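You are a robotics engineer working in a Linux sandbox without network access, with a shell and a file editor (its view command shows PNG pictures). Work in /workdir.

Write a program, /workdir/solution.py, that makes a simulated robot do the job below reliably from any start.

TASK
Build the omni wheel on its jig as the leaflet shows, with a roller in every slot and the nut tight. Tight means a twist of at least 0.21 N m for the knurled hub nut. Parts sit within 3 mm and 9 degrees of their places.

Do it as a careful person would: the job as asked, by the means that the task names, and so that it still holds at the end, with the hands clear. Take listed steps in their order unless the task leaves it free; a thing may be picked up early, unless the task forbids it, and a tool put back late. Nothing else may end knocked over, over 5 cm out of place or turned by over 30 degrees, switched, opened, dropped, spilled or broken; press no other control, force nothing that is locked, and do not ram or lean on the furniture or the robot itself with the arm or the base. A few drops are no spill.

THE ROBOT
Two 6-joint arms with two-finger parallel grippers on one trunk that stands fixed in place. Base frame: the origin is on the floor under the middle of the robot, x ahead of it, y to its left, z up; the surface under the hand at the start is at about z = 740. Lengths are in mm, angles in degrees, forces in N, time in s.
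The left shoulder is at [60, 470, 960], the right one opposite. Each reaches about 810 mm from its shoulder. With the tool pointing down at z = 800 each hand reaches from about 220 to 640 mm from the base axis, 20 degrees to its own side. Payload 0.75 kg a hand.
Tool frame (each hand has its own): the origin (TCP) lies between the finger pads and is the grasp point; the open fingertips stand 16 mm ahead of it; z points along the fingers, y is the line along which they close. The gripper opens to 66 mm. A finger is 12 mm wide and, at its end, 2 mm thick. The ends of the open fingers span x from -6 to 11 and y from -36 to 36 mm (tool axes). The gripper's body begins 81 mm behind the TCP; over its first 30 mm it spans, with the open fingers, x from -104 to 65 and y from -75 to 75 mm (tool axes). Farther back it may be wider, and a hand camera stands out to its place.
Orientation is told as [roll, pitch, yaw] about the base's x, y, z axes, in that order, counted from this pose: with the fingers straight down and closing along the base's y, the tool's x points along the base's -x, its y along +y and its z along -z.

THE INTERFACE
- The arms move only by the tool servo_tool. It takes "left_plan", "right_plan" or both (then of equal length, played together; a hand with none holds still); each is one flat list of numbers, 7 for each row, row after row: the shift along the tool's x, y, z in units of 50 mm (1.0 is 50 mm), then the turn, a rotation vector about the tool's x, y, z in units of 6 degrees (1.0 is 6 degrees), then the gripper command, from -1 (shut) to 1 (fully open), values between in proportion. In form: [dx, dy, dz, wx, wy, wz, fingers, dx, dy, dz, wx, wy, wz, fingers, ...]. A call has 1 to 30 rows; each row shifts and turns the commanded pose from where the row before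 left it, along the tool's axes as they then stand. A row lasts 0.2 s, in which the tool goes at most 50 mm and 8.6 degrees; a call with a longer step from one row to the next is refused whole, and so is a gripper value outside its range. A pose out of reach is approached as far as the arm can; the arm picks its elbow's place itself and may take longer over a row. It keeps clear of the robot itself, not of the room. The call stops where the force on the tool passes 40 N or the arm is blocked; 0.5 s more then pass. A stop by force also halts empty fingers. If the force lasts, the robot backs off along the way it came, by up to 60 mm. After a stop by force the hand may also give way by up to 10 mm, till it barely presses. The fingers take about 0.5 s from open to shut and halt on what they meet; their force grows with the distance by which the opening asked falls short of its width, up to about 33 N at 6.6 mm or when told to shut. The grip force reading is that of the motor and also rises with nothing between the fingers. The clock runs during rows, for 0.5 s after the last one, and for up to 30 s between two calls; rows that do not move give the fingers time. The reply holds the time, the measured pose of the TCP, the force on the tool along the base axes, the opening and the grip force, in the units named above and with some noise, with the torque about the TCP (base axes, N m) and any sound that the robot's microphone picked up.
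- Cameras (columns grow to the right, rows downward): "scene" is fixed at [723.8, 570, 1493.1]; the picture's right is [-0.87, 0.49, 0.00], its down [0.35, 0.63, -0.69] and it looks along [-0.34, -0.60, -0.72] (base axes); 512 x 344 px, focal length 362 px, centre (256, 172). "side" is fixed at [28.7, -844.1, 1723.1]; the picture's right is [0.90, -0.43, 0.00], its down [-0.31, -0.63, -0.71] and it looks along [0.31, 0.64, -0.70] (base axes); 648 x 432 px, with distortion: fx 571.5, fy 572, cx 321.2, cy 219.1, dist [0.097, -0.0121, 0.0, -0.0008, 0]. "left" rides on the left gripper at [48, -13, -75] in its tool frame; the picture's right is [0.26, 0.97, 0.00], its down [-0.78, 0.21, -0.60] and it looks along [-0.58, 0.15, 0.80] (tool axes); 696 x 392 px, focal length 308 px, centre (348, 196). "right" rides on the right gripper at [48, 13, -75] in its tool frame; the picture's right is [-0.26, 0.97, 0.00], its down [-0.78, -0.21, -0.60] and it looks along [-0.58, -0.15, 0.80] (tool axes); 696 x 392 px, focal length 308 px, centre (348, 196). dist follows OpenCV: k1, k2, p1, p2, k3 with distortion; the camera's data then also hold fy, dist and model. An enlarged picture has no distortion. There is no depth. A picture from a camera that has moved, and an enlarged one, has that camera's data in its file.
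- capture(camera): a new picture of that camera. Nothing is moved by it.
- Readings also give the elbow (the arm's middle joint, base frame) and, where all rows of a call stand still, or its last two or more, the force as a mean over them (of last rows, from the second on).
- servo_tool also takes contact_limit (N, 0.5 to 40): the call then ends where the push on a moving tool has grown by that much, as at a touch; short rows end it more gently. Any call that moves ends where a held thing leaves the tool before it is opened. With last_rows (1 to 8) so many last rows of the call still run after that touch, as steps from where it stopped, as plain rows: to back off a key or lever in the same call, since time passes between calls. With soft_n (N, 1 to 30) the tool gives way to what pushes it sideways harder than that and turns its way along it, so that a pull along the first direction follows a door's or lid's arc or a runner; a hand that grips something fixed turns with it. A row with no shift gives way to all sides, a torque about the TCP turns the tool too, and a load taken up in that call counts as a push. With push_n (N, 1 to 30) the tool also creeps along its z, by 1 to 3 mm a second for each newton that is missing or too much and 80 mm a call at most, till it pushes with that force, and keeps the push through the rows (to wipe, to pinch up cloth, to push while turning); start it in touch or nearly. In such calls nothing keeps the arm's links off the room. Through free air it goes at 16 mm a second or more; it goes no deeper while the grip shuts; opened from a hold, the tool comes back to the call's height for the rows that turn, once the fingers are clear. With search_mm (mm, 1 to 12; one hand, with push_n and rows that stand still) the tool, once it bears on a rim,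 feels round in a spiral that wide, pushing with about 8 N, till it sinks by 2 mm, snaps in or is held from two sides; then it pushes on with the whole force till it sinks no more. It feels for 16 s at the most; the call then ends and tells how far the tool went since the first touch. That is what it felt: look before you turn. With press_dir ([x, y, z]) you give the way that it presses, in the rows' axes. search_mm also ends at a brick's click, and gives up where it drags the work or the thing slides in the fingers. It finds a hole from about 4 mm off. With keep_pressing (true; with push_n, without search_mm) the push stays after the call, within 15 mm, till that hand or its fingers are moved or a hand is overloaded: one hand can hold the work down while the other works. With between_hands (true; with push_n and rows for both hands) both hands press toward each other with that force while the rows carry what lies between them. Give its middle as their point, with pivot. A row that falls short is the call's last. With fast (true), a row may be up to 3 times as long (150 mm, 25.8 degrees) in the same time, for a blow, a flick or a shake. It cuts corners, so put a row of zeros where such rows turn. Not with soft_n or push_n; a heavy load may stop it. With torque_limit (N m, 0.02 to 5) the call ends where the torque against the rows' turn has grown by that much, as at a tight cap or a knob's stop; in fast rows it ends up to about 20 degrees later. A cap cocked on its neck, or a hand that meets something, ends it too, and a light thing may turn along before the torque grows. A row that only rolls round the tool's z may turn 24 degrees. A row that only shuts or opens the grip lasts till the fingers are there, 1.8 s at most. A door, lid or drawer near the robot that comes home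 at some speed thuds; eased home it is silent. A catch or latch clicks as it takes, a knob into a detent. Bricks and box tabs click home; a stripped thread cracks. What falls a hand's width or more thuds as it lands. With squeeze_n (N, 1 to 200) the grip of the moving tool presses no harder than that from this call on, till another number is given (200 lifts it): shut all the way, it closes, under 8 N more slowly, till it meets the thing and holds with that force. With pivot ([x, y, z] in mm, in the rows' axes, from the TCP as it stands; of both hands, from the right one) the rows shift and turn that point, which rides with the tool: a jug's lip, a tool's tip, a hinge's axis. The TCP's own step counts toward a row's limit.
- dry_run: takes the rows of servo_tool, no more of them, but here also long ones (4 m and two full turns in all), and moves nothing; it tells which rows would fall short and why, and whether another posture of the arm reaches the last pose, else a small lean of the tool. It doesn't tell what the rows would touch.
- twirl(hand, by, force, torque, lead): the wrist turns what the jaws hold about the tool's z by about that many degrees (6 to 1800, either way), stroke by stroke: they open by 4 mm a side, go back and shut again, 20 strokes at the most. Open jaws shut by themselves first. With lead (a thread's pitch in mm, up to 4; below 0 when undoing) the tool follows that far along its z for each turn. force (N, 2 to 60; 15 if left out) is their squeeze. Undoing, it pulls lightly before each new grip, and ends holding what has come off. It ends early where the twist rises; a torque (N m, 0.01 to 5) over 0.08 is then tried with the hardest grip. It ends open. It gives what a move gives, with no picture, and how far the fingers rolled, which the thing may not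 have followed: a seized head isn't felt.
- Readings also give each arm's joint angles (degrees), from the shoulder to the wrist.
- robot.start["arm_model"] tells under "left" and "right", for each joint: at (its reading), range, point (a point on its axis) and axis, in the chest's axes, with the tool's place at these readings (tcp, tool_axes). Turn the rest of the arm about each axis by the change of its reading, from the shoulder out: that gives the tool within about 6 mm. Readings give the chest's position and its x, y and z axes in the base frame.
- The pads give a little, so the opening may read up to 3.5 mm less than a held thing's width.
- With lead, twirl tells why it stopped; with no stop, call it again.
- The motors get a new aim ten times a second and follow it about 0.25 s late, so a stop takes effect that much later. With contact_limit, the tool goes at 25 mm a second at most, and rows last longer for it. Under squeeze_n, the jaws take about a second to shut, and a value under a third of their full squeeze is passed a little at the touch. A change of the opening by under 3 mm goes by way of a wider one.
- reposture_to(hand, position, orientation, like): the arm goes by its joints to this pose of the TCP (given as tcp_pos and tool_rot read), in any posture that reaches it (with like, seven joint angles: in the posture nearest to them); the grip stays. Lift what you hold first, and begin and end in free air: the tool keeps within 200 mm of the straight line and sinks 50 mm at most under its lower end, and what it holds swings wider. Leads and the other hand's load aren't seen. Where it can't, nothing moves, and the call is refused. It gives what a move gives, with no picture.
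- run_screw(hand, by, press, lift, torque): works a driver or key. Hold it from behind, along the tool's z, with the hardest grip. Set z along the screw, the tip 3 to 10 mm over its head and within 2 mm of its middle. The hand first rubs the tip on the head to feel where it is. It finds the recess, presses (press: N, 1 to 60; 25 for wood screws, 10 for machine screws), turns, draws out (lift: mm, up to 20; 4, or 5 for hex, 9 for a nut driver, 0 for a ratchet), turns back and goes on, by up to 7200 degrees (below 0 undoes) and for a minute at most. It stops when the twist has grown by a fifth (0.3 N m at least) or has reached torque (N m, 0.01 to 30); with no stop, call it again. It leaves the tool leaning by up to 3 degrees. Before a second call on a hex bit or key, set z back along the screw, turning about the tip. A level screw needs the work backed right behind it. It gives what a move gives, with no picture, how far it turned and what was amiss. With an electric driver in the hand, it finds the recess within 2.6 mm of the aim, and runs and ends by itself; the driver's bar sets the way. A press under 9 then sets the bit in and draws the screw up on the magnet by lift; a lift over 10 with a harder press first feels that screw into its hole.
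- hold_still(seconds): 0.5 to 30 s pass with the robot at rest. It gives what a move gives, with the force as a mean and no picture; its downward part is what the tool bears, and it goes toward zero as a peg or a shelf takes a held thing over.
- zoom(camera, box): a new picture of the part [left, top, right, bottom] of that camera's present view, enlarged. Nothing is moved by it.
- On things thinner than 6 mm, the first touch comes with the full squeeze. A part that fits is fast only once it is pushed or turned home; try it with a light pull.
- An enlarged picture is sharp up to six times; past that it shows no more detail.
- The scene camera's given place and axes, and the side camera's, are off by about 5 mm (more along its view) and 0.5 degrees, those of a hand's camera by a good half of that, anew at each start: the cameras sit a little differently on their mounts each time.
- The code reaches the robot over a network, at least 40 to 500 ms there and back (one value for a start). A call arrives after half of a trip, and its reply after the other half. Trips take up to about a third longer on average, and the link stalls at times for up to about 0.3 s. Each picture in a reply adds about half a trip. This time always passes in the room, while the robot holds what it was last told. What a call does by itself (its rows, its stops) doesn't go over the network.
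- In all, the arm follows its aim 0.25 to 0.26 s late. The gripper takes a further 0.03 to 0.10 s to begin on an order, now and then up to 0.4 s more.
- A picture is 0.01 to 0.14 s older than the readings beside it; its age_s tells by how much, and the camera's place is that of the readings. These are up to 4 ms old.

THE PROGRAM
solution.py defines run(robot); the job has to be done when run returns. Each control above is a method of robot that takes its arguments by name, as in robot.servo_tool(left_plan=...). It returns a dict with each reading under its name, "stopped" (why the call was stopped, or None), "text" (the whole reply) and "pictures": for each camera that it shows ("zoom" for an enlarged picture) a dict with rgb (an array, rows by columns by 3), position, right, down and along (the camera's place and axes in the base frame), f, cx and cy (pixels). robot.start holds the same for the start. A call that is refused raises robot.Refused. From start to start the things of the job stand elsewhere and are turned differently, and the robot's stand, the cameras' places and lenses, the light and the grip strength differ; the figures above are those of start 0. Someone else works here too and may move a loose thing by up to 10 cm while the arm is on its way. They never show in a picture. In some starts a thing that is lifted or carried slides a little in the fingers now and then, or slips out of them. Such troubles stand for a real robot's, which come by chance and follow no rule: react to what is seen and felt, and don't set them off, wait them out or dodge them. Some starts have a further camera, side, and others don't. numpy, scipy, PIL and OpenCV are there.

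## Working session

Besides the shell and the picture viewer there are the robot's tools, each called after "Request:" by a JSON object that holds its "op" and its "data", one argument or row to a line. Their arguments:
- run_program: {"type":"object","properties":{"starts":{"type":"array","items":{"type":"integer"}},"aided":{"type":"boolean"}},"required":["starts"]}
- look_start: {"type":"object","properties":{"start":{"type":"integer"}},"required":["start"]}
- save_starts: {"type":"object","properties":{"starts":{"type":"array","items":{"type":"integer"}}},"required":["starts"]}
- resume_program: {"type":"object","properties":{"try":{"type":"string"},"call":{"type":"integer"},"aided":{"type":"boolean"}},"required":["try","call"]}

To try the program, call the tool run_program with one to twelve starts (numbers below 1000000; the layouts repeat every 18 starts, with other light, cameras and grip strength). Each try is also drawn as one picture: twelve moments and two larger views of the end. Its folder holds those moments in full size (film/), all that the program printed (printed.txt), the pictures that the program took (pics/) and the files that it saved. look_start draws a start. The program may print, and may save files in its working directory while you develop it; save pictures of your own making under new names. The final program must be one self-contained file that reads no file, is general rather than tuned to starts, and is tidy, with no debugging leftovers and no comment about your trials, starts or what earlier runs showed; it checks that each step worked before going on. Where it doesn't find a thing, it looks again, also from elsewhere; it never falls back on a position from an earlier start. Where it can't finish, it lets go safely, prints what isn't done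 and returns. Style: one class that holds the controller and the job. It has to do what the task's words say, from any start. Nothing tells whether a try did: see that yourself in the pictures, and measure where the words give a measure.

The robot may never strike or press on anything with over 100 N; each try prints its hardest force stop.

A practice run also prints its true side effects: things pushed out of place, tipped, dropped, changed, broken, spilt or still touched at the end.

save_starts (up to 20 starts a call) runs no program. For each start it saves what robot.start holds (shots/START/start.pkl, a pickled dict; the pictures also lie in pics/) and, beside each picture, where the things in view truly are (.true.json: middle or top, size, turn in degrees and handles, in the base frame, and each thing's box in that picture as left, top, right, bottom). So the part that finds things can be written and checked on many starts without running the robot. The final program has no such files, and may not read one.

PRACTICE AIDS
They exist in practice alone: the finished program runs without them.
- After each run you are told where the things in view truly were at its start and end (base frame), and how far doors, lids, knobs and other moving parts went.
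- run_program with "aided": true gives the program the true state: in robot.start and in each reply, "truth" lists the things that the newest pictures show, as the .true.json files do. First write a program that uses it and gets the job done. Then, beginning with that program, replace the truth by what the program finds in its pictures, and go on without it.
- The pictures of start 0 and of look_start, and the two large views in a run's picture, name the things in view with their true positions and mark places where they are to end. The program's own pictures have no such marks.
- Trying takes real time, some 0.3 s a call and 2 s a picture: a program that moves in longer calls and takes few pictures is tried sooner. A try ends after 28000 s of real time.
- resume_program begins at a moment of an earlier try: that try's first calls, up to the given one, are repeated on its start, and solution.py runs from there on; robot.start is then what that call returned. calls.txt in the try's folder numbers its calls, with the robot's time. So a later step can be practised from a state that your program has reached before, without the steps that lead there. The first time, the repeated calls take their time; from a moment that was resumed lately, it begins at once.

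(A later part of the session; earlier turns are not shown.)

Request:
{"op": "run_program", "data": {
  "starts": [39,41,42,43,44,47,48,50,5,15,16,34],
  "aided": true
}}

```text
start 39: the program ran to its end; ended at 1362 s after 690 calls; force stops 0; side effects: none; picture: runs/022_start39/film.png
truly, at the start (base frame, mm): hexagon hub middle [396.0, -118.0, 773.0], turned -99.0 degrees; slotted plate middle [639.0, 201.0, 748.0], turned -103.0 degrees; spoked plate middle [613.0, -157.0, 750.0], turned -93.0 degrees; clamp collar middle [372.0, -4.0, 744.0], turned -57.0 degrees; rubber roller middle [399.0, 305.0, 756.0], turned -64.0 degrees; rubber roller middle [420.0, 261.0, 756.0], turned -64.0 degrees; rubber roller middle [441.0, 218.0, 756.0], turned -64.0 degrees; rubber roller middle [450.0, 329.0, 756.0], turned -64.0 degrees; rubber roller middle [470.0, 286.0, 756.0], turned -64.0 degrees; rubber roller middle [491.0, 242.0, 756.0], turned -64.0 degrees; rubber roller middle [442.0, -206.0, 756.0], turned -90.0 degrees; rubber roller middle [442.0, -254.0, 756.0], turned -90.0 degrees; rubber roller middle [443.0, -302.0, 756.0], turned -90.0 degrees; rubber roller middle [498.0, -205.0, 756.0], turned -90.0 degrees; rubber roller middle [498.0, -253.0, 756.0], turned -90.0 degrees; rubber roller middle [499.0, -301.0, 756.0], turned -90.0 degrees
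truly, at the end (base frame, mm): hexagon hub middle [565.0, 0.0, 782.0], turned 147.0 degrees; slotted plate middle [565.0, 0.0, 767.0], turned -159.0 degrees; spoked plate middle [565.0, -1.0, 785.0], turned -130.0 degrees; clamp collar middle [564.0, 0.0, 799.0], turned -143.0 degrees; rubber roller middle [614.0, 18.0, 771.0], turned -70.0 degrees; rubber roller middle [573.0, 51.0, 771.0], turned -9.0 degrees; rubber roller middle [524.0, 32.0, 771.0], turned 50.0 degrees; rubber roller middle [598.0, 41.0, 771.0], turned -40.0 degrees; rubber roller middle [546.0, 48.0, 771.0], turned 21.0 degrees; rubber roller middle [514.0, 9.0, 771.0], turned 80.0 degrees; rubber roller middle [583.0, -49.0, 771.0], turned -158.0 degrees; rubber roller middle [605.0, -33.0, 771.0], turned -129.0 degrees; rubber roller middle [616.0, -9.0, 771.0], turned 81.0 degrees; rubber roller middle [517.0, -18.0, 771.0], turned -70.0 degrees; rubber roller middle [532.0, -40.0, 771.0], turned -40.0 degrees; rubber roller middle [556.0, -51.0, 771.0], turned -11.0 degrees
Setback: the roller is no longer where it was
Setback: the left arm was stopped: stopped in row 3 (left hand): the held thing left the tool; the commanded pose is now the measured one
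real 2578.189638376236 00:24:33

start 41: the program ran to its end; ended at 1182 s after 642 calls; force stops 0; side effects: none; picture: runs/022_start41/film.png
truly, at the start (base frame, mm): hexagon hub middle [501.0, -119.0, 773.0], turned -101.0 degrees; slotted plate middle [638.0, 230.0, 748.0], turned -52.0 degrees; spoked plate middle [632.0, -215.0, 750.0], turned -72.0 degrees; clamp collar middle [419.0, 104.0, 744.0], turned -65.0 degrees; rubber roller middle [433.0, 307.0, 756.0], turned -105.0 degrees; rubber roller middle [420.0, 261.0, 756.0], turned -105.0 degrees; rubber roller middle [408.0, 215.0, 756.0], turned -105.0 degrees; rubber roller middle [487.0, 292.0, 756.0], turned -105.0 degrees; rubber roller middle [474.0, 246.0, 756.0], turned -105.0 degrees; rubber roller middle [462.0, 200.0, 756.0], turned -105.0 degrees; rubber roller middle [400.0, -203.0, 756.0], turned -107.0 degrees; rubber roller middle [386.0, -249.0, 756.0], turned -107.0 degrees; rubber roller middle [372.0, -295.0, 756.0], turned -107.0 degrees; rubber roller middle [453.0, -219.0, 756.0], turned -107.0 degrees; rubber roller middle [439.0, -265.0, 756.0], turned -107.0 degrees; rubber roller middle [425.0, -311.0, 756.0], turned -107.0 degrees
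truly, at the end (base frame, mm): hexagon hub middle [565.0, 0.0, 782.0], turned -153.0 degrees; slotted plate middle [565.0, 0.0, 767.0], turned -39.0 degrees; spoked plate middle [565.0, 1.0, 785.0], turned -40.0 degrees; clamp collar middle [564.0, 0.0, 799.0], turned -65.0 degrees; rubber roller middle [613.0, 19.0, 771.0], turned -69.0 degrees; rubber roller middle [597.0, 40.0, 771.0], turned -39.0 degrees; rubber roller middle [574.0, 51.0, 771.0], turned -9.0 degrees; rubber roller middle [547.0, 48.0, 771.0], turned 21.0 degrees; rubber roller middle [525.0, 33.0, 771.0], turned 51.0 degrees; rubber roller middle [514.0, 9.0, 771.0], turned -100.0 degrees; rubber roller middle [531.0, -40.0, 771.0], turned 141.0 degrees; rubber roller middle [605.0, -33.0, 771.0], turned -129.0 degrees; rubber roller middle [616.0, -8.0, 771.0], turned -99.0 degrees; rubber roller middle [516.0, -18.0, 771.0], turned 111.0 degrees; rubber roller middle [556.0, -51.0, 771.0], turned 171.0 degrees; rubber roller middle [583.0, -48.0, 771.0], turned -159.0 degrees
real 2426.330952167511 00:22:02

start 42: the program ran to its end; ended at 1237 s after 650 calls; force stops 0; side effects: none; picture: runs/022_start42/film.png
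truly, at the start (base frame, mm): hexagon hub middle [510.0, -132.0, 773.0], turned -113.0 degrees; slotted plate middle [626.0, 216.0, 748.0], turned -97.0 degrees; spoked plate middle [660.0, -147.0, 750.0], turned -90.0 degrees; clamp collar middle [434.0, 138.0, 744.0], turned -86.0 degrees; rubber roller middle [380.0, 310.0, 756.0], turned -53.0 degrees; rubber roller middle [409.0, 272.0, 756.0], turned -53.0 degrees; rubber roller middle [438.0, 233.0, 756.0], turned -53.0 degrees; rubber roller middle [425.0, 344.0, 756.0], turned -53.0 degrees; rubber roller middle [454.0, 305.0, 756.0], turned -53.0 degrees; rubber roller middle [483.0, 267.0, 756.0], turned -53.0 degrees; rubber roller middle [427.0, -239.0, 756.0], turned -104.0 degrees; rubber roller middle [415.0, -286.0, 756.0], turned -104.0 degrees; rubber roller middle [403.0, -332.0, 756.0], turned -104.0 degrees; rubber roller middle [481.0, -253.0, 756.0], turned -104.0 degrees; rubber roller middle [469.0, -299.0, 756.0], turned -104.0 degrees; rubber roller middle [458.0, -346.0, 756.0], turned -104.0 degrees
truly, at the end (base frame, mm): hexagon hub middle [565.0, 0.0, 782.0], turned 149.0 degrees; slotted plate middle [565.0, 0.0, 767.0], turned -158.0 degrees; spoked plate middle [565.0, -1.0, 785.0], turned -98.0 degrees; clamp collar middle [565.0, -1.0, 799.0], turned -159.0 degrees; rubber roller middle [613.0, 19.0, 771.0], turned 112.0 degrees; rubber roller middle [572.0, 51.0, 771.0], turned 172.0 degrees; rubber roller middle [524.0, 31.0, 771.0], turned 52.0 degrees; rubber roller middle [596.0, 41.0, 771.0], turned -38.0 degrees; rubber roller middle [546.0, 48.0, 771.0], turned 22.0 degrees; rubber roller middle [514.0, 6.0, 771.0], turned -98.0 degrees; rubber roller middle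 [558.0, -52.0, 771.0], turned 172.0 degrees; rubber roller middle [606.0, -32.0, 771.0], turned -128.0 degrees; rubber roller middle [616.0, -7.0, 771.0], turned -98.0 degrees; rubber roller middle [517.0, -21.0, 771.0], turned 112.0 degrees; rubber roller middle [534.0, -41.0, 771.0], turned -38.0 degrees; rubber roller middle [585.0, -48.0, 771.0], turned -157.0 degrees
Setback: the fingers did not take the slotted plate cleanly
Setback: the spoked plate is no longer in its place
real 2500.5608620643616 00:22:14

start 43: the program ran to its end; ended at 1328 s after 620 calls; force stops 0; side effects: none; picture: runs/022_start43/film.png
truly, at the start (base frame, mm): hexagon hub middle [531.0, -91.0, 773.0], turned -44.0 degrees; slotted plate middle [638.0, 171.0, 748.0], turned -95.0 degrees; spoked plate middle [650.0, -163.0, 750.0], turned -110.0 degrees; clamp collar middle [372.0, -2.0, 744.0], turned -97.0 degrees; rubber roller middle [410.0, 315.0, 756.0], turned -93.0 degrees; rubber roller middle [408.0, 267.0, 756.0], turned -93.0 degrees; rubber roller middle [405.0, 219.0, 756.0], turned -93.0 degrees; rubber roller middle [466.0, 313.0, 756.0], turned -93.0 degrees; rubber roller middle [464.0, 265.0, 756.0], turned -93.0 degrees; rubber roller middle [461.0, 217.0, 756.0], turned -93.0 degrees; rubber roller middle [416.0, -237.0, 756.0], turned -106.0 degrees; rubber roller middle [403.0, -283.0, 756.0], turned -106.0 degrees; rubber roller middle [390.0, -330.0, 756.0], turned -106.0 degrees; rubber roller middle [470.0, -252.0, 756.0], turned -106.0 degrees; rubber roller middle [457.0, -299.0, 756.0], turned -106.0 degrees; rubber roller middle [444.0, -345.0, 756.0], turned -106.0 degrees
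truly, at the end (base frame, mm): hexagon hub middle [565.0, 0.0, 782.0], turned -93.0 degrees; slotted plate middle [565.0, 0.0, 767.0], turned -99.0 degrees; spoked plate middle [564.0, 0.0, 785.0], turned -100.0 degrees; clamp collar middle [564.0, 0.0, 799.0], turned -61.0 degrees; rubber roller middle [613.0, 19.0, 771.0], turned -69.0 degrees; rubber roller middle [597.0, 41.0, 771.0], turned -38.0 degrees; rubber roller middle [572.0, 51.0, 771.0], turned 171.0 degrees; rubber roller middle [546.0, 48.0, 771.0], turned 21.0 degrees; rubber roller middle [525.0, 33.0, 771.0], turned -129.0 degrees; rubber roller middle [513.0, 8.0, 771.0], turned 80.0 degrees; rubber roller middle [557.0, -51.0, 771.0], turned 170.0 degrees; rubber roller middle [605.0, -33.0, 771.0], turned -129.0 degrees; rubber roller middle [616.0, -8.0, 771.0], turned 81.0 degrees; rubber roller middle [516.0, -18.0, 771.0], turned -69.0 degrees; rubber roller middle [532.0, -41.0, 771.0], turned 141.0 degrees; rubber roller middle [583.0, -48.0, 771.0], turned -159.0 degrees
real 2539.924647331238 00:23:57

start 44: the program ran to its end; ended at 1243 s after 687 calls; force stops 0; side effects: none; picture: runs/022_start44/film.png
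truly, at the start (base frame, mm): hexagon hub middle [423.0, -103.0, 773.0], turned -89.0 degrees; slotted plate middle [632.0, 188.0, 748.0], turned -82.0 degrees; spoked plate middle [620.0, -157.0, 750.0], turned -80.0 degrees; clamp collar middle [498.0, 119.0, 744.0], turned -90.0 degrees; rubber roller middle [462.0, 313.0, 756.0], turned -95.0 degrees; rubber roller middle [458.0, 265.0, 756.0], turned -95.0 degrees; rubber roller middle [454.0, 217.0, 756.0], turned -95.0 degrees; rubber roller middle [518.0, 308.0, 756.0], turned -95.0 degrees; rubber roller middle [514.0, 260.0, 756.0], turned -95.0 degrees; rubber roller middle [510.0, 213.0, 756.0], turned -95.0 degrees; rubber roller middle [385.0, -241.0, 756.0], turned -76.0 degrees; rubber roller middle [396.0, -288.0, 756.0], turned -76.0 degrees; rubber roller middle [407.0, -334.0, 756.0], turned -76.0 degrees; rubber roller middle [439.0, -228.0, 756.0], turned -76.0 degrees; rubber roller middle [450.0, -275.0, 756.0], turned -76.0 degrees; rubber roller middle [462.0, -321.0, 756.0], turned -76.0 degrees
truly, at the end (base frame, mm): hexagon hub middle [565.0, 0.0, 782.0], turned -152.0 degrees; slotted plate middle [565.0, 0.0, 767.0], turned -97.0 degrees; spoked plate middle [565.0, 0.0, 785.0], turned -38.0 degrees; clamp collar middle [565.0, 0.0, 799.0], turned -146.0 degrees; rubber roller middle [612.0, 20.0, 771.0], turned 113.0 degrees; rubber roller middle [596.0, 41.0, 771.0], turned 143.0 degrees; rubber roller middle [571.0, 51.0, 771.0], turned 173.0 degrees; rubber roller middle [544.0, 47.0, 771.0], turned 23.0 degrees; rubber roller middle [524.0, 31.0, 771.0], turned -127.0 degrees; rubber roller middle [514.0, 6.0, 771.0], turned -98.0 degrees; rubber roller middle [584.0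, -49.0, 771.0], turned -157.0 degrees; rubber roller middle [605.0, -32.0, 771.0], turned 53.0 degrees; rubber roller middle [616.0, -7.0, 771.0], turned -97.0 degrees; rubber roller middle [517.0, -20.0, 771.0], turned 113.0 degrees; rubber roller middle [533.0, -41.0, 771.0], turned 143.0 degrees; rubber roller middle [557.0, -52.0, 771.0], turned 172.0 degrees
Setback: the roller is no longer where it was
real 2485.551433324814 00:21:59

start 47: the program ran to its end; ended at 542 s after 316 calls; force stops 0; side effects: ow board left is still touched; picture: runs/022_start47/film.png
truly, at the start (base frame, mm): hexagon hub middle [471.0, -8.0, 773.0], turned -94.0 degrees; slotted plate middle [630.0, 174.0, 748.0], turned -75.0 degrees; spoked plate middle [593.0, -164.0, 750.0], turned -72.0 degrees; clamp collar middle [416.0, 133.0, 744.0], turned -60.0 degrees; rubber roller middle [379.0, 310.0, 756.0], turned -100.0 degrees; rubber roller middle [371.0, 262.0, 756.0], turned -100.0 degrees; rubber roller middle [363.0, 215.0, 756.0], turned -100.0 degrees; rubber roller middle [434.0, 300.0, 756.0], turned -100.0 degrees; rubber roller middle [426.0, 253.0, 756.0], turned -100.0 degrees; rubber roller middle [418.0, 206.0, 756.0], turned -100.0 degrees; rubber roller middle [392.0, -204.0, 756.0], turned -94.0 degrees; rubber roller middle [389.0, -252.0, 756.0], turned -94.0 degrees; rubber roller middle [385.0, -300.0, 756.0], turned -94.0 degrees; rubber roller middle [448.0, -208.0, 756.0], turned -94.0 degrees; rubber roller middle [444.0, -256.0, 756.0], turned -94.0 degrees; rubber roller middle [441.0, -304.0, 756.0], turned -94.0 degrees
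truly, at the end (base frame, mm): hexagon hub middle [565.0, 0.0, 782.0], turned -148.0 degrees; slotted plate middle [565.0, -1.0, 767.0], turned -86.0 degrees; spoked plate middle [593.0, -164.0, 750.0], turned -72.0 degrees; clamp collar middle [416.0, 133.0, 744.0], turned -60.0 degrees; rubber roller middle [415.0, 299.0, 756.0], turned -107.0 degrees; rubber roller middle [401.0, 253.0, 756.0], turned -107.0 degrees; rubber roller middle [387.0, 207.0, 756.0], turned -107.0 degrees; rubber roller middle [468.0, 283.0, 756.0], turned -107.0 degrees; rubber roller middle [455.0, 237.0, 756.0], turned -108.0 degrees; rubber roller middle [439.0, 191.0, 756.0], turned -107.0 degrees; rubber roller middle [569.0, -53.0, 771.0], turned 4.0 degrees; rubber roller middle [612.0, -23.0, 771.0], turned -115.0 degrees; rubber roller middle [616.0, 3.0, 771.0], turned 94.0 degrees; rubber roller middle [447.0, -209.0, 756.0], turned -95.0 degrees; rubber roller middle [443.0, -257.0, 756.0], turned -95.0 degrees; rubber roller middle [594.0, -43.0, 770.0], turned -148.0 degrees
Setback: the fingers did not take the roller cleanly
Setback: the fingers did not take the roller cleanly
Setback: the fingers did not take the roller cleanly
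Setback: the fingers did not take the roller cleanly
Setback: the fingers did not take the roller cleanly
Setback: the roller is no longer where it was
Setback: the fingers did not take the roller cleanly
Setback: the fingers did not take the roller cleanly
real 774.4450118541718 23:54:31

start 48: the program ran to its end; ended at 1434 s after 827 calls; force stops 0; side effects: none; picture: runs/022_start48/film.png
truly, at the start (base frame, mm): hexagon hub middle [493.0, -124.0, 773.0], turned -81.0 degrees; slotted plate middle [634.0, 215.0, 748.0], turned -78.0 degrees; spoked plate middle [637.0, -223.0, 750.0], turned -93.0 degrees; clamp collar middle [444.0, 124.0, 744.0], turned -52.0 degrees; rubber roller middle [454.0, 332.0, 756.0], turned -94.0 degrees; rubber roller middle [451.0, 284.0, 756.0], turned -94.0 degrees; rubber roller middle [448.0, 236.0, 756.0], turned -94.0 degrees; rubber roller middle [510.0, 328.0, 756.0], turned -94.0 degrees; rubber roller middle [507.0, 280.0, 756.0], turned -94.0 degrees; rubber roller middle [504.0, 233.0, 756.0], turned -94.0 degrees; rubber roller middle [379.0, -225.0, 756.0], turned -94.0 degrees; rubber roller middle [375.0, -273.0, 756.0], turned -94.0 degrees; rubber roller middle [372.0, -321.0, 756.0], turned -94.0 degrees; rubber roller middle [435.0, -230.0, 756.0], turned -94.0 degrees; rubber roller middle [431.0, -278.0, 756.0], turned -94.0 degrees; rubber roller middle [427.0, -325.0, 756.0], turned -94.0 degrees
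truly, at the end (base frame, mm): hexagon hub middle [565.0, 0.0, 782.0], turned -150.0 degrees; slotted plate middle [565.0, 0.0, 767.0], turned -91.0 degrees; spoked plate middle [565.0, 0.0, 785.0], turned -60.0 degrees; clamp collar middle [564.0, 0.0, 799.0], turned -101.0 degrees; rubber roller middle [610.0, 26.0, 771.0], turned -61.0 degrees; rubber roller middle [592.0, 45.0, 771.0], turned -31.0 degrees; rubber roller middle [565.0, 52.0, 771.0], turned 0.0 degrees; rubber roller middle [539.0, 45.0, 771.0], turned 29.0 degrees; rubber roller middle [520.0, 27.0, 771.0], turned 61.0 degrees; rubber roller middle [513.0, 0.0, 771.0], turned -91.0 degrees; rubber roller middle [565.0, -52.0, 771.0], turned -179.0 degrees; rubber roller middle [610.0, -26.0, 771.0], turned -119.0 degrees; rubber roller middle [617.0, 0.0, 771.0], turned 89.0 degrees; rubber roller middle [520.0, -26.0, 771.0], turned 119.0 degrees; rubber roller middle [539.0, -45.0, 771.0], turned 150.0 degrees; rubber roller middle [591.0, -45.0, 771.0], turned -150.0 degrees
Setback: the hub does not go in
Setback: the slotted plate is no longer where it was
Setback: the fingers did not take the roller cleanly
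Setback: the nut does not go in
real 2859.114727973938 00:28:12

start 50: the program ran to its end; ended at 332 s after 293 calls; force stops 0; side effects: ow hub is still touched; picture: runs/022_start50/film.png
truly, at the start (base frame, mm): hexagon hub middle [542.0, -199.0, 773.0], turned -100.0 degrees; slotted plate middle [600.0, 229.0, 748.0], turned -70.0 degrees; spoked plate middle [640.0, -140.0, 750.0], turned -88.0 degrees; clamp collar middle [445.0, 140.0, 744.0], turned -58.0 degrees; rubber roller middle [415.0, 325.0, 756.0], turned -91.0 degrees; rubber roller middle [414.0, 277.0, 756.0], turned -91.0 degrees; rubber roller middle [413.0, 229.0, 756.0], turned -91.0 degrees; rubber roller middle [471.0, 324.0, 756.0], turned -91.0 degrees; rubber roller middle [470.0, 276.0, 756.0], turned -91.0 degrees; rubber roller middle [469.0, 228.0, 756.0], turned -91.0 degrees; rubber roller middle [376.0, -226.0, 756.0], turned -67.0 degrees; rubber roller middle [395.0, -271.0, 756.0], turned -67.0 degrees; rubber roller middle [414.0, -315.0, 756.0], turned -67.0 degrees; rubber roller middle [428.0, -205.0, 756.0], turned -67.0 degrees; rubber roller middle [447.0, -249.0, 756.0], turned -67.0 degrees; rubber roller middle [465.0, -293.0, 756.0], turned -67.0 degrees
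truly, at the end (base frame, mm): hexagon hub middle [546.0, -186.0, 778.0], turned -100.0 degrees; slotted plate middle [600.0, 229.0, 748.0], turned -70.0 degrees; spoked plate middle [640.0, -140.0, 750.0], turned -88.0 degrees; clamp collar middle [445.0, 140.0, 744.0], turned -58.0 degrees; rubber roller middle [415.0, 325.0, 756.0], turned -91.0 degrees; rubber roller middle [414.0, 277.0, 756.0], turned -91.0 degrees; rubber roller middle [413.0, 229.0, 756.0], turned -91.0 degrees; rubber roller middle [471.0, 324.0, 756.0], turned -91.0 degrees; rubber roller middle [470.0, 276.0, 756.0], turned -91.0 degrees; rubber roller middle [469.0, 228.0, 756.0], turned -91.0 degrees; rubber roller middle [376.0, -226.0, 756.0], turned -67.0 degrees; rubber roller middle [395.0, -271.0, 756.0], turned -67.0 degrees; rubber roller middle [414.0, -315.0, 756.0], turned -67.0 degrees; rubber roller middle [428.0, -205.0, 756.0], turned -67.0 degrees; rubber roller middle [447.0, -249.0, 756.0], turned -67.0 degrees; rubber roller middle [465.0, -293.0, 756.0], turned -67.0 degrees
Setback: the right hand cannot reach there
Setback: the hub does not go in
Setback: the hub does not go in
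Setback: the hub does not go in
Setback: the hub does not go in
Setback: the hub does not go in
Setback: the hub does not go in
Setback: the hub does not go in
real 615.6675133705139 23:51:17

start 5: the program ran to its end; ended at 851 s after 477 calls; force stops 0; side effects: none; picture: runs/022_start5/film.png
truly, at the start (base frame, mm): hexagon hub middle [501.0, -119.0, 773.0], turned -101.0 degrees; slotted plate middle [638.0, 230.0, 748.0], turned -52.0 degrees; spoked plate middle [632.0, -214.0, 750.0], turned -72.0 degrees; clamp collar middle [419.0, 105.0, 744.0], turned -65.0 degrees; rubber roller middle [433.0, 307.0, 756.0], turned -105.0 degrees; rubber roller middle [420.0, 261.0, 756.0], turned -105.0 degrees; rubber roller middle [408.0, 215.0, 756.0], turned -105.0 degrees; rubber roller middle [487.0, 293.0, 756.0], turned -105.0 degrees; rubber roller middle [474.0, 246.0, 756.0], turned -105.0 degrees; rubber roller middle [462.0, 200.0, 756.0], turned -105.0 degrees; rubber roller middle [400.0, -203.0, 756.0], turned -107.0 degrees; rubber roller middle [386.0, -249.0, 756.0], turned -107.0 degrees; rubber roller middle [372.0, -295.0, 756.0], turned -107.0 degrees; rubber roller middle [453.0, -219.0, 756.0], turned -107.0 degrees; rubber roller middle [439.0, -265.0, 756.0], turned -107.0 degrees; rubber roller middle [426.0, -311.0, 756.0], turned -107.0 degrees
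truly, at the end (base frame, mm): hexagon hub middle [565.0, 0.0, 782.0], turned -30.0 degrees; slotted plate middle [565.0, 0.0, 767.0], turned -92.0 degrees; spoked plate middle [565.0, 0.0, 785.0], turned -41.0 degrees; clamp collar middle [565.0, 0.0, 799.0], turned -31.0 degrees; rubber roller middle [433.0, 307.0, 756.0], turned -105.0 degrees; rubber roller middle [420.0, 261.0, 756.0], turned -105.0 degrees; rubber roller middle [408.0, 215.0, 756.0], turned -105.0 degrees; rubber roller middle [487.0, 293.0, 756.0], turned -105.0 degrees; rubber roller middle [474.0, 246.0, 756.0], turned -105.0 degrees; rubber roller middle [462.0, 200.0, 756.0], turned -105.0 degrees; rubber roller middle [400.0, -203.0, 756.0], turned -107.0 degrees; rubber roller middle [386.0, -249.0, 756.0], turned -107.0 degrees; rubber roller middle [372.0, -295.0, 756.0], turned -107.0 degrees; rubber roller middle [453.0, -219.0, 756.0], turned -107.0 degrees; rubber roller middle [439.0, -265.0, 756.0], turned -107.0 degrees; rubber roller middle [426.0, -311.0, 756.0], turned -107.0 degrees
Setback: the spoked plate is no longer in its place
real 1554.633395433426 00:06:59

start 15: the program ran to its end; ended at 829 s after 418 calls; force stops 0; side effects: none; picture: runs/022_start15/film.png
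truly, at the start (base frame, mm): hexagon hub middle [511.0, -145.0, 773.0], turned -78.0 degrees; slotted plate middle [612.0, 146.0, 748.0], turned -72.0 degrees; spoked plate middle [660.0, -131.0, 750.0], turned -102.0 degrees; clamp collar middle [423.0, 104.0, 744.0], turned -105.0 degrees; rubber roller middle [409.0, 291.0, 756.0], turned -81.0 degrees; rubber roller middle [416.0, 244.0, 756.0], turned -81.0 degrees; rubber roller middle [423.0, 196.0, 756.0], turned -81.0 degrees; rubber roller middle [464.0, 300.0, 756.0], turned -81.0 degrees; rubber roller middle [471.0, 252.0, 756.0], turned -81.0 degrees; rubber roller middle [479.0, 205.0, 756.0], turned -81.0 degrees; rubber roller middle [449.0, -256.0, 756.0], turned -80.0 degrees; rubber roller middle [457.0, -303.0, 756.0], turned -80.0 degrees; rubber roller middle [466.0, -351.0, 756.0], turned -80.0 degrees; rubber roller middle [504.0, -246.0, 756.0], turned -80.0 degrees; rubber roller middle [513.0, -293.0, 756.0], turned -80.0 degrees; rubber roller middle [521.0, -341.0, 756.0], turned -80.0 degrees
truly, at the end (base frame, mm): hexagon hub middle [565.0, 0.0, 782.0], turned -27.0 degrees; slotted plate middle [565.0, 0.0, 767.0], turned -30.0 degrees; spoked plate middle [566.0, 0.0, 785.0], turned -61.0 degrees; clamp collar middle [565.0, 0.0, 799.0], turned -19.0 degrees; rubber roller middle [409.0, 291.0, 756.0], turned -81.0 degrees; rubber roller middle [416.0, 244.0, 756.0], turned -81.0 degrees; rubber roller middle [423.0, 196.0, 756.0], turned -81.0 degrees; rubber roller middle [464.0, 300.0, 756.0], turned -81.0 degrees; rubber roller middle [471.0, 252.0, 756.0], turned -81.0 degrees; rubber roller middle [479.0, 205.0, 756.0], turned -81.0 degrees; rubber roller middle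 [449.0, -256.0, 756.0], turned -80.0 degrees; rubber roller middle [457.0, -303.0, 756.0], turned -80.0 degrees; rubber roller middle [466.0, -351.0, 756.0], turned -80.0 degrees; rubber roller middle [504.0, -246.0, 756.0], turned -80.0 degrees; rubber roller middle [513.0, -293.0, 756.0], turned -80.0 degrees; rubber roller middle [521.0, -341.0, 756.0], turned -80.0 degrees
real 1444.2810294628143 00:05:07

start 16: the program ran to its end; ended at 989 s after 474 calls; force stops 0; side effects: none; picture: runs/022_start16/film.png
truly, at the start (base frame, mm): hexagon hub middle [416.0, -2.0, 773.0], turned -42.0 degrees; slotted plate middle [603.0, 182.0, 748.0], turned -100.0 degrees; spoked plate middle [636.0, -176.0, 750.0], turned -102.0 degrees; clamp collar middle [428.0, 143.0, 744.0], turned -68.0 degrees; rubber roller middle [423.0, 322.0, 756.0], turned -88.0 degrees; rubber roller middle [425.0, 274.0, 756.0], turned -88.0 degrees; rubber roller middle [427.0, 226.0, 756.0], turned -88.0 degrees; rubber roller middle [479.0, 324.0, 756.0], turned -88.0 degrees; rubber roller middle [481.0, 276.0, 756.0], turned -88.0 degrees; rubber roller middle [483.0, 228.0, 756.0], turned -88.0 degrees; rubber roller middle [431.0, -254.0, 756.0], turned -90.0 degrees; rubber roller middle [431.0, -302.0, 756.0], turned -90.0 degrees; rubber roller middle [431.0, -350.0, 756.0], turned -90.0 degrees; rubber roller middle [487.0, -254.0, 756.0], turned -90.0 degrees; rubber roller middle [487.0, -302.0, 756.0], turned -90.0 degrees; rubber roller middle [487.0, -350.0, 756.0], turned -90.0 degrees
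truly, at the end (base frame, mm): hexagon hub middle [565.0, 0.0, 782.0], turned -26.0 degrees; slotted plate middle [565.0, 0.0, 767.0], turned -149.0 degrees; spoked plate middle [565.0, 0.0, 785.0], turned -58.0 degrees; clamp collar middle [565.0, 0.0, 799.0], turned 22.0 degrees; rubber roller middle [423.0, 322.0, 756.0], turned -88.0 degrees; rubber roller middle [425.0, 274.0, 756.0], turned -88.0 degrees; rubber roller middle [427.0, 226.0, 756.0], turned -88.0 degrees; rubber roller middle [479.0, 324.0, 756.0], turned -88.0 degrees; rubber roller middle [481.0, 276.0, 756.0], turned -88.0 degrees; rubber roller middle [483.0, 228.0, 756.0], turned -88.0 degrees; rubber roller middle [431.0, -254.0, 756.0], turned -90.0 degrees; rubber roller middle [431.0, -302.0, 756.0], turned -90.0 degrees; rubber roller middle [431.0, -350.0, 756.0], turned -90.0 degrees; rubber roller middle [487.0, -254.0, 756.0], turned -90.0 degrees; rubber roller middle [487.0, -302.0, 756.0], turned -90.0 degrees; rubber roller middle [487.0, -350.0, 756.0], turned -90.0 degrees
real 1593.5411376953125 00:07:06

start 34: the program ran to its end; ended at 917 s after 491 calls; force stops 0; side effects: none; picture: runs/022_start34/film.png
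truly, at the start (base frame, mm): hexagon hub middle [416.0, -2.0, 773.0], turned -42.0 degrees; slotted plate middle [603.0, 182.0, 748.0], turned -100.0 degrees; spoked plate middle [636.0, -177.0, 750.0], turned -102.0 degrees; clamp collar middle [428.0, 143.0, 744.0], turned -68.0 degrees; rubber roller middle [423.0, 322.0, 756.0], turned -88.0 degrees; rubber roller middle [425.0, 274.0, 756.0], turned -88.0 degrees; rubber roller middle [427.0, 226.0, 756.0], turned -88.0 degrees; rubber roller middle [479.0, 324.0, 756.0], turned -88.0 degrees; rubber roller middle [481.0, 276.0, 756.0], turned -88.0 degrees; rubber roller middle [483.0, 228.0, 756.0], turned -88.0 degrees; rubber roller middle [431.0, -254.0, 756.0], turned -90.0 degrees; rubber roller middle [431.0, -302.0, 756.0], turned -90.0 degrees; rubber roller middle [431.0, -350.0, 756.0], turned -90.0 degrees; rubber roller middle [487.0, -254.0, 756.0], turned -90.0 degrees; rubber roller middle [487.0, -302.0, 756.0], turned -90.0 degrees; rubber roller middle [487.0, -350.0, 756.0], turned -90.0 degrees
truly, at the end (base frame, mm): hexagon hub middle [565.0, 0.0, 782.0], turned -28.0 degrees; slotted plate middle [565.0, 0.0, 767.0], turned -149.0 degrees; spoked plate middle [565.0, 0.0, 785.0], turned -28.0 degrees; clamp collar middle [565.0, 0.0, 799.0], turned 45.0 degrees; rubber roller middle [423.0, 322.0, 756.0], turned -88.0 degrees; rubber roller middle [425.0, 274.0, 756.0], turned -88.0 degrees; rubber roller middle [427.0, 226.0, 756.0], turned -88.0 degrees; rubber roller middle [479.0, 324.0, 756.0], turned -88.0 degrees; rubber roller middle [481.0, 276.0, 756.0], turned -88.0 degrees; rubber roller middle [483.0, 228.0, 756.0], turned -88.0 degrees; rubber roller middle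 [431.0, -254.0, 756.0], turned -90.0 degrees; rubber roller middle [431.0, -302.0, 756.0], turned -90.0 degrees; rubber roller middle [431.0, -350.0, 756.0], turned -90.0 degrees; rubber roller middle [487.0, -254.0, 756.0], turned -90.0 degrees; rubber roller middle [487.0, -302.0, 756.0], turned -90.0 degrees; rubber roller middle [487.0, -350.0, 756.0], turned -90.0 degrees
real 1515.1383309364319 00:06:18
```

```bash
cd /workdir; f(){ grep -E " (turn|nut|checkpoint home|SETBACK) " runs/022_start$1/log.txt | grep -v -E "locate|plan|recog|checkpoint nut" | awk '{ if($2=="nut"){printf "%s nut %s hubyaw %s\n",$1,$4,$10} else print}' | sed -E 's/lim //; s/ +$//' | cut -c1-110; }; for s in 41 48 43; do echo == $s; f $s | tail -12; done; for s in 5 15 34; do echo == $s; f $s | tail -36 | paste - - | cut -c1-170; done
```

```text
== 41
598 turn 76.00 0.30 got 76.97 e [-0.63 -2.09 0.63] M 0.10 w 27.00 33.00
602 turn 76.00 0.30 got 75.75 e [-1.23 -1.31 0.25] M 0.08 w 27.30 32.90
605 nut 55.44 hubyaw -1.21]
611 turn 76.00 0.30 got 76.81 e [-0.53 -1.90 1.56] M 0.18 w 26.20 33.10
616 turn 76.00 0.30 got 76.38 e [-0.56 -1.32 0.58] M 0.27 w 27.00 33.20
620 turn 76.00 0.30 got 59.71 e [0.95 -3.44 0.15] M -0.10 w 26.50 33.00 STOP
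623 nut 54.76 hubyaw -1.41]
628 turn 35.00 0.30 got 34.60 e [-1.28 -0.49 1.33] M 0.30 w 26.90 32.90
631 nut 54.66 hubyaw -1.58]
635 turn 35.00 0.30 got 14.25 e [0.91 -0.47 2.51] M 0.02 w 26.30 33.20 STOP
638 nut 54.60 hubyaw -1.48]
638 checkpoint home 54.60 2 0
== 48
781 turn 74.00 0.30 got 73.12 e [0.91 -0.53 1.30] M 0.11 w 27.60 30.80
786 turn 74.00 0.30 got 73.81 e [0.64 -0.07 1.05] M 0.19 w 28.10 31.10
789 nut 54.61 hubyaw 0.53]
793 turn 74.00 0.30 got 73.48 e [1.12 -0.01 1.04] M 0.26 w 28.10 31.00
796 nut 54.55 hubyaw 0.33]
800 turn 35.00 0.30 got 34.97 e [4.13 1.51 2.71] M 0.23 w 25.50 31.00
803 nut 54.50 hubyaw 0.20]
809 turn 74.00 0.30 got 32.30 e [2.16 1.59 2.81] M -0.00 w 25.70 31.40 STOP
812 nut 54.32 hubyaw 0.15]
820 turn 35.00 0.30 got 20.27 e [3.75 1.97 3.32] M 0.01 w 25.50 31.10 STOP
823 nut 54.23 hubyaw 0.31]
823 checkpoint home 54.23 2 1
== 43
577 turn 76.00 0.30 got 76.50 e [0.43 -1.00 0.70] M 0.13 w 27.20 32.30
582 turn 76.00 0.30 got 76.40 e [-1.18 -0.90 0.31] M 0.11 w 26.60 33.30
585 nut 55.16 hubyaw -0.12]
588 turn 76.00 0.30 got 76.43 e [-0.66 -1.83 0.40] M 0.01 w 26.80 32.30
591 nut 54.86 hubyaw -0.36]
594 turn 76.00 0.30 got 76.53 e [-1.16 -1.26 0.33] M 0.10 w 27.00 33.20
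597 nut 54.61 hubyaw -0.39]
600 turn 76.00 0.30 got 71.79 e [-0.19 -2.00 -0.13] M -0.10 w 26.50 32.70 STOP
603 nut 54.42 hubyaw -0.72]
613 turn 35.00 0.30 got 11.65 e [-0.66 1.18 0.61] M 0.03 w 26.80 32.90 STOP
616 nut 54.33 hubyaw -0.62]
616 checkpoint home 54.33 2 1
== 5
330 turn 76.00 0.30 got 75.04 e [-1.02 -0.87 -0.10] M 0.11 w 27.00 25.70	338 turn 76.00 0.30 got 76.18 e [-0.96 -1.53 0.14] M 0.13 w 27.00 25.60
343 turn 76.00 0.30 got 76.19 e [0.71 -0.93 1.93] M 0.18 w 26.50 26.10	346 nut 55.46 hubyaw -0.96]
349 turn 76.00 0.30 got 76.93 e [0.12 -0.83 0.51] M 0.05 w 27.10 26.30	354 turn 76.00 0.30 got 76.22 e [-0.25 -0.85 0.60] M 0.18 w 27.10 26.50
358 turn 76.00 0.30 got 75.75 e [-1.33 -1.07 -0.02] M 0.22 w 26.60 26.30	361 nut 54.69 hubyaw -1.10]
364 turn 76.00 0.30 got 70.60 e [0.85 -2.52 0.59] M -0.06 w 26.30 26.30 STOP	367 nut 54.58 hubyaw -0.97]
375 turn 35.00 0.30 got 33.95 e [-0.12 -0.38 2.10] M 0.31 w 26.10 26.10	378 nut 54.47 hubyaw -0.73]
383 turn 76.00 0.30 got 15.35 e [0.65 0.65 2.22] M -0.00 w 25.90 25.70 STOP	386 nut 54.60 hubyaw -1.01]
394 turn 35.00 0.30 got 33.08 e [2.01 -2.13 2.62] M -0.05 w 26.10 26.00 STOP	397 nut 54.46 hubyaw -1.10]
397 checkpoint home 54.46 2 2	400 turn 35 0.40 got 34.48 e [-0.01 -1.25 2.93] M 0.34 w 26.10 25.90
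409 turn 35 0.40 got 34.36 e [-0.42 -0.94 3.43] M 0.22 w 25.80 26.10	418 turn -35 0.15 got -3.36 e [-1.02 -0.57 1.34] M 0.04 w 26.10 26.40 STOP
421 nut 54.45 hubyaw -0.83]	426 turn -35 0.20 got -15.03 e [1.59 -1.95 1.15] M -0.02 w 26.00 25.60 STOP
429 nut 54.38 hubyaw -0.42]	433 turn -35 0.25 got -35.09 e [4.57 0.14 4.57] M -0.14 w 24.90 25.80
436 nut 54.47 hubyaw -0.60]	440 turn -35 0.30 got -35.44 e [2.31 -0.73 2.96] M -0.19 w 26.20 26.40
443 nut 54.42 hubyaw -0.10]	449 turn -35 0.40 got -34.41 e [2.30 0.11 3.60] M -0.13 w 26.10 26.20
452 nut 54.48 hubyaw -0.04]	456 turn -35 0.50 got -34.31 e [3.42 0.35 4.37] M -0.14 w 25.10 25.80
459 nut 54.50 hubyaw 0.01]	463 turn -35 0.50 got -35.07 e [3.97 0.48 3.60] M -0.14 w 25.50 26.10
466 nut 54.52 hubyaw 0.19]	470 turn -35 0.50 got -35.30 e [3.49 0.45 4.06] M -0.26 w 25.40 26.10
473 nut 54.55 hubyaw 0.16]	477 SETBACK the spoked plate is no longer in its place
== 15
276 turn 74.00 0.30 got 73.58 e [0.70 -0.68 1.28] M 0.06 w 27.20 33.10	281 turn 74.00 0.30 got 73.43 e [1.04 -2.31 0.99] M 0.10 w 26.90 32.60
284 nut 56.20 hubyaw -0.86]	288 turn 74.00 0.30 got 73.47 e [0.09 -0.52 1.03] M 0.11 w 28.10 32.70
293 turn 74.00 0.30 got 73.51 e [2.41 -2.92 1.09] M 0.03 w 27.60 33.50	298 turn 74.00 0.30 got 73.44 e [1.01 -0.84 1.49] M 0.10 w 28.30 33.00
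301 nut 55.44 hubyaw -0.92]	307 turn 74.00 0.30 got 74.08 e [-0.01 -0.34 0.79] M 0.10 w 27.40 33.20
311 turn 74.00 0.30 got 74.36 e [1.33 -0.37 0.93] M 0.18 w 27.00 32.90	315 turn 74.00 0.30 got 74.24 e [1.73 -0.11 1.15] M 0.24 w 27.20 32.80
318 nut 54.74 hubyaw -1.31]	323 turn 74.00 0.30 got 73.09 e [2.41 -0.71 2.18] M 0.30 w 26.00 33.00
326 nut 54.61 hubyaw -1.30]	330 turn 74.00 0.30 got 21.14 e [0.57 1.82 1.37] M -0.04 w 26.30 33.10 STOP
333 nut 54.36 hubyaw -1.35]	337 turn 35.00 0.30 got 34.05 e [3.99 1.28 1.70] M 0.05 w 25.60 33.10 STOP
340 nut 54.47 hubyaw -1.52]	340 checkpoint home 54.47 2 1
346 turn 35 0.40 got 34.91 e [2.23 0.57 2.10] M 0.27 w 26.70 33.40	350 turn 35 0.40 got 35.38 e [2.31 1.03 2.53] M 0.30 w 25.70 33.00
355 turn -35 0.15 got -34.65 e [0.86 1.58 3.17] M -0.28 w 26.20 32.90	358 nut 54.29 hubyaw -0.99]
363 turn -35 0.20 got -10.50 e [0.38 0.75 1.01] M 0.06 w 27.30 33.00 STOP	366 nut 54.35 hubyaw -0.90]
370 turn -35 0.25 got -11.30 e [0.54 1.37 0.54] M 0.04 w 27.00 33.00 STOP	373 nut 54.35 hubyaw -0.90]
381 turn -35 0.30 got -35.03 e [0.98 2.34 3.64] M -0.18 w 25.70 33.40	384 nut 54.25 hubyaw -1.12]
388 turn -35 0.40 got -35.55 e [0.61 1.50 1.27] M -0.16 w 26.90 33.10	391 nut 54.29 hubyaw -0.92]
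395 turn -35 0.50 got -35.65 e [0.40 1.20 1.01] M -0.14 w 27.00 33.20	398 nut 54.35 hubyaw -0.91]
402 turn -35 0.50 got -35.70 e [0.59 0.62 0.88] M -0.06 w 26.60 32.70	405 nut 54.43 hubyaw -0.94]
411 turn -35 0.50 got -35.50 e [0.89 0.09 1.23] M -0.10 w 27.00 33.10	414 nut 54.55 hubyaw -0.79]
== 34
358 turn 35.00 0.30 got 33.56 e [0.54 0.03 1.76] M 0.26 w 27.30 21.00	361 nut 54.86 hubyaw -0.53]
364 turn 78.00 0.30 got 77.44 e [4.01 -2.01 4.29] M 0.12 w 25.00 21.00	367 nut 54.83 hubyaw -0.26]
374 turn 35.00 0.30 got 34.43 e [3.66 0.04 4.30] M 0.18 w 25.20 20.60	377 nut 54.92 hubyaw -0.23]
382 turn 35.00 0.30 got 31.38 e [5.33 2.25 4.63] M -0.07 w 24.50 20.90 STOP	385 nut 54.88 hubyaw -0.63]
389 turn 35.00 0.30 got 34.62 e [3.14 0.02 4.70] M 0.18 w 25.20 21.40	392 nut 54.88 hubyaw -0.70]
395 turn 35.00 0.30 got 34.30 e [3.80 -0.07 3.93] M 0.21 w 25.30 20.70	398 nut 54.93 hubyaw -0.46]
402 turn 35.00 0.30 got 34.58 e [3.06 -0.23 3.91] M 0.11 w 25.40 21.10	405 nut 54.89 hubyaw -0.51]
405 checkpoint home 54.89 1 6	409 turn 35 0.40 got 34.65 e [3.29 0.38 4.13] M 0.15 w 25.80 21.00
415 turn 35 0.40 got 33.45 e [2.87 1.54 4.35] M -0.04 w 25.80 21.10 STOP	418 nut 54.86 hubyaw -0.80]
421 turn 35 0.50 got 34.34 e [5.06 0.59 3.75] M 0.13 w 25.10 20.70	426 turn 35 0.50 got 34.27 e [3.82 0.32 3.74] M 0.23 w 25.60 20.50
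431 turn -35 0.15 got -15.66 e [1.73 0.23 1.72] M 0.04 w 27.10 20.60 STOP	434 nut 54.71 hubyaw -0.56]
439 turn -35 0.20 got -34.98 e [1.71 2.98 2.29] M -0.18 w 25.60 21.10	442 nut 54.67 hubyaw -0.40]
446 turn -35 0.25 got -35.18 e [1.35 2.71 2.18] M -0.18 w 25.80 20.80	449 nut 54.63 hubyaw -0.21]
456 turn -35 0.30 got -34.93 e [0.59 1.36 2.47] M -0.12 w 26.00 20.90	459 nut 54.57 hubyaw -0.37]
463 turn -35 0.40 got -34.71 e [0.80 1.94 3.04] M -0.21 w 25.80 21.70	466 nut 54.56 hubyaw -0.02]
470 turn -35 0.50 got -35.04 e [0.56 1.41 3.13] M -0.18 w 25.80 20.80	473 nut 54.49 hubyaw 0.15]
477 turn -35 0.50 got -34.69 e [0.80 1.94 2.98] M -0.19 w 26.10 20.40	480 nut 54.44 hubyaw 0.15]
484 turn -35 0.50 got -35.23 e [0.98 1.92 2.39] M -0.21 w 26.10 21.30	487 nut 54.42 hubyaw 0.26]
```

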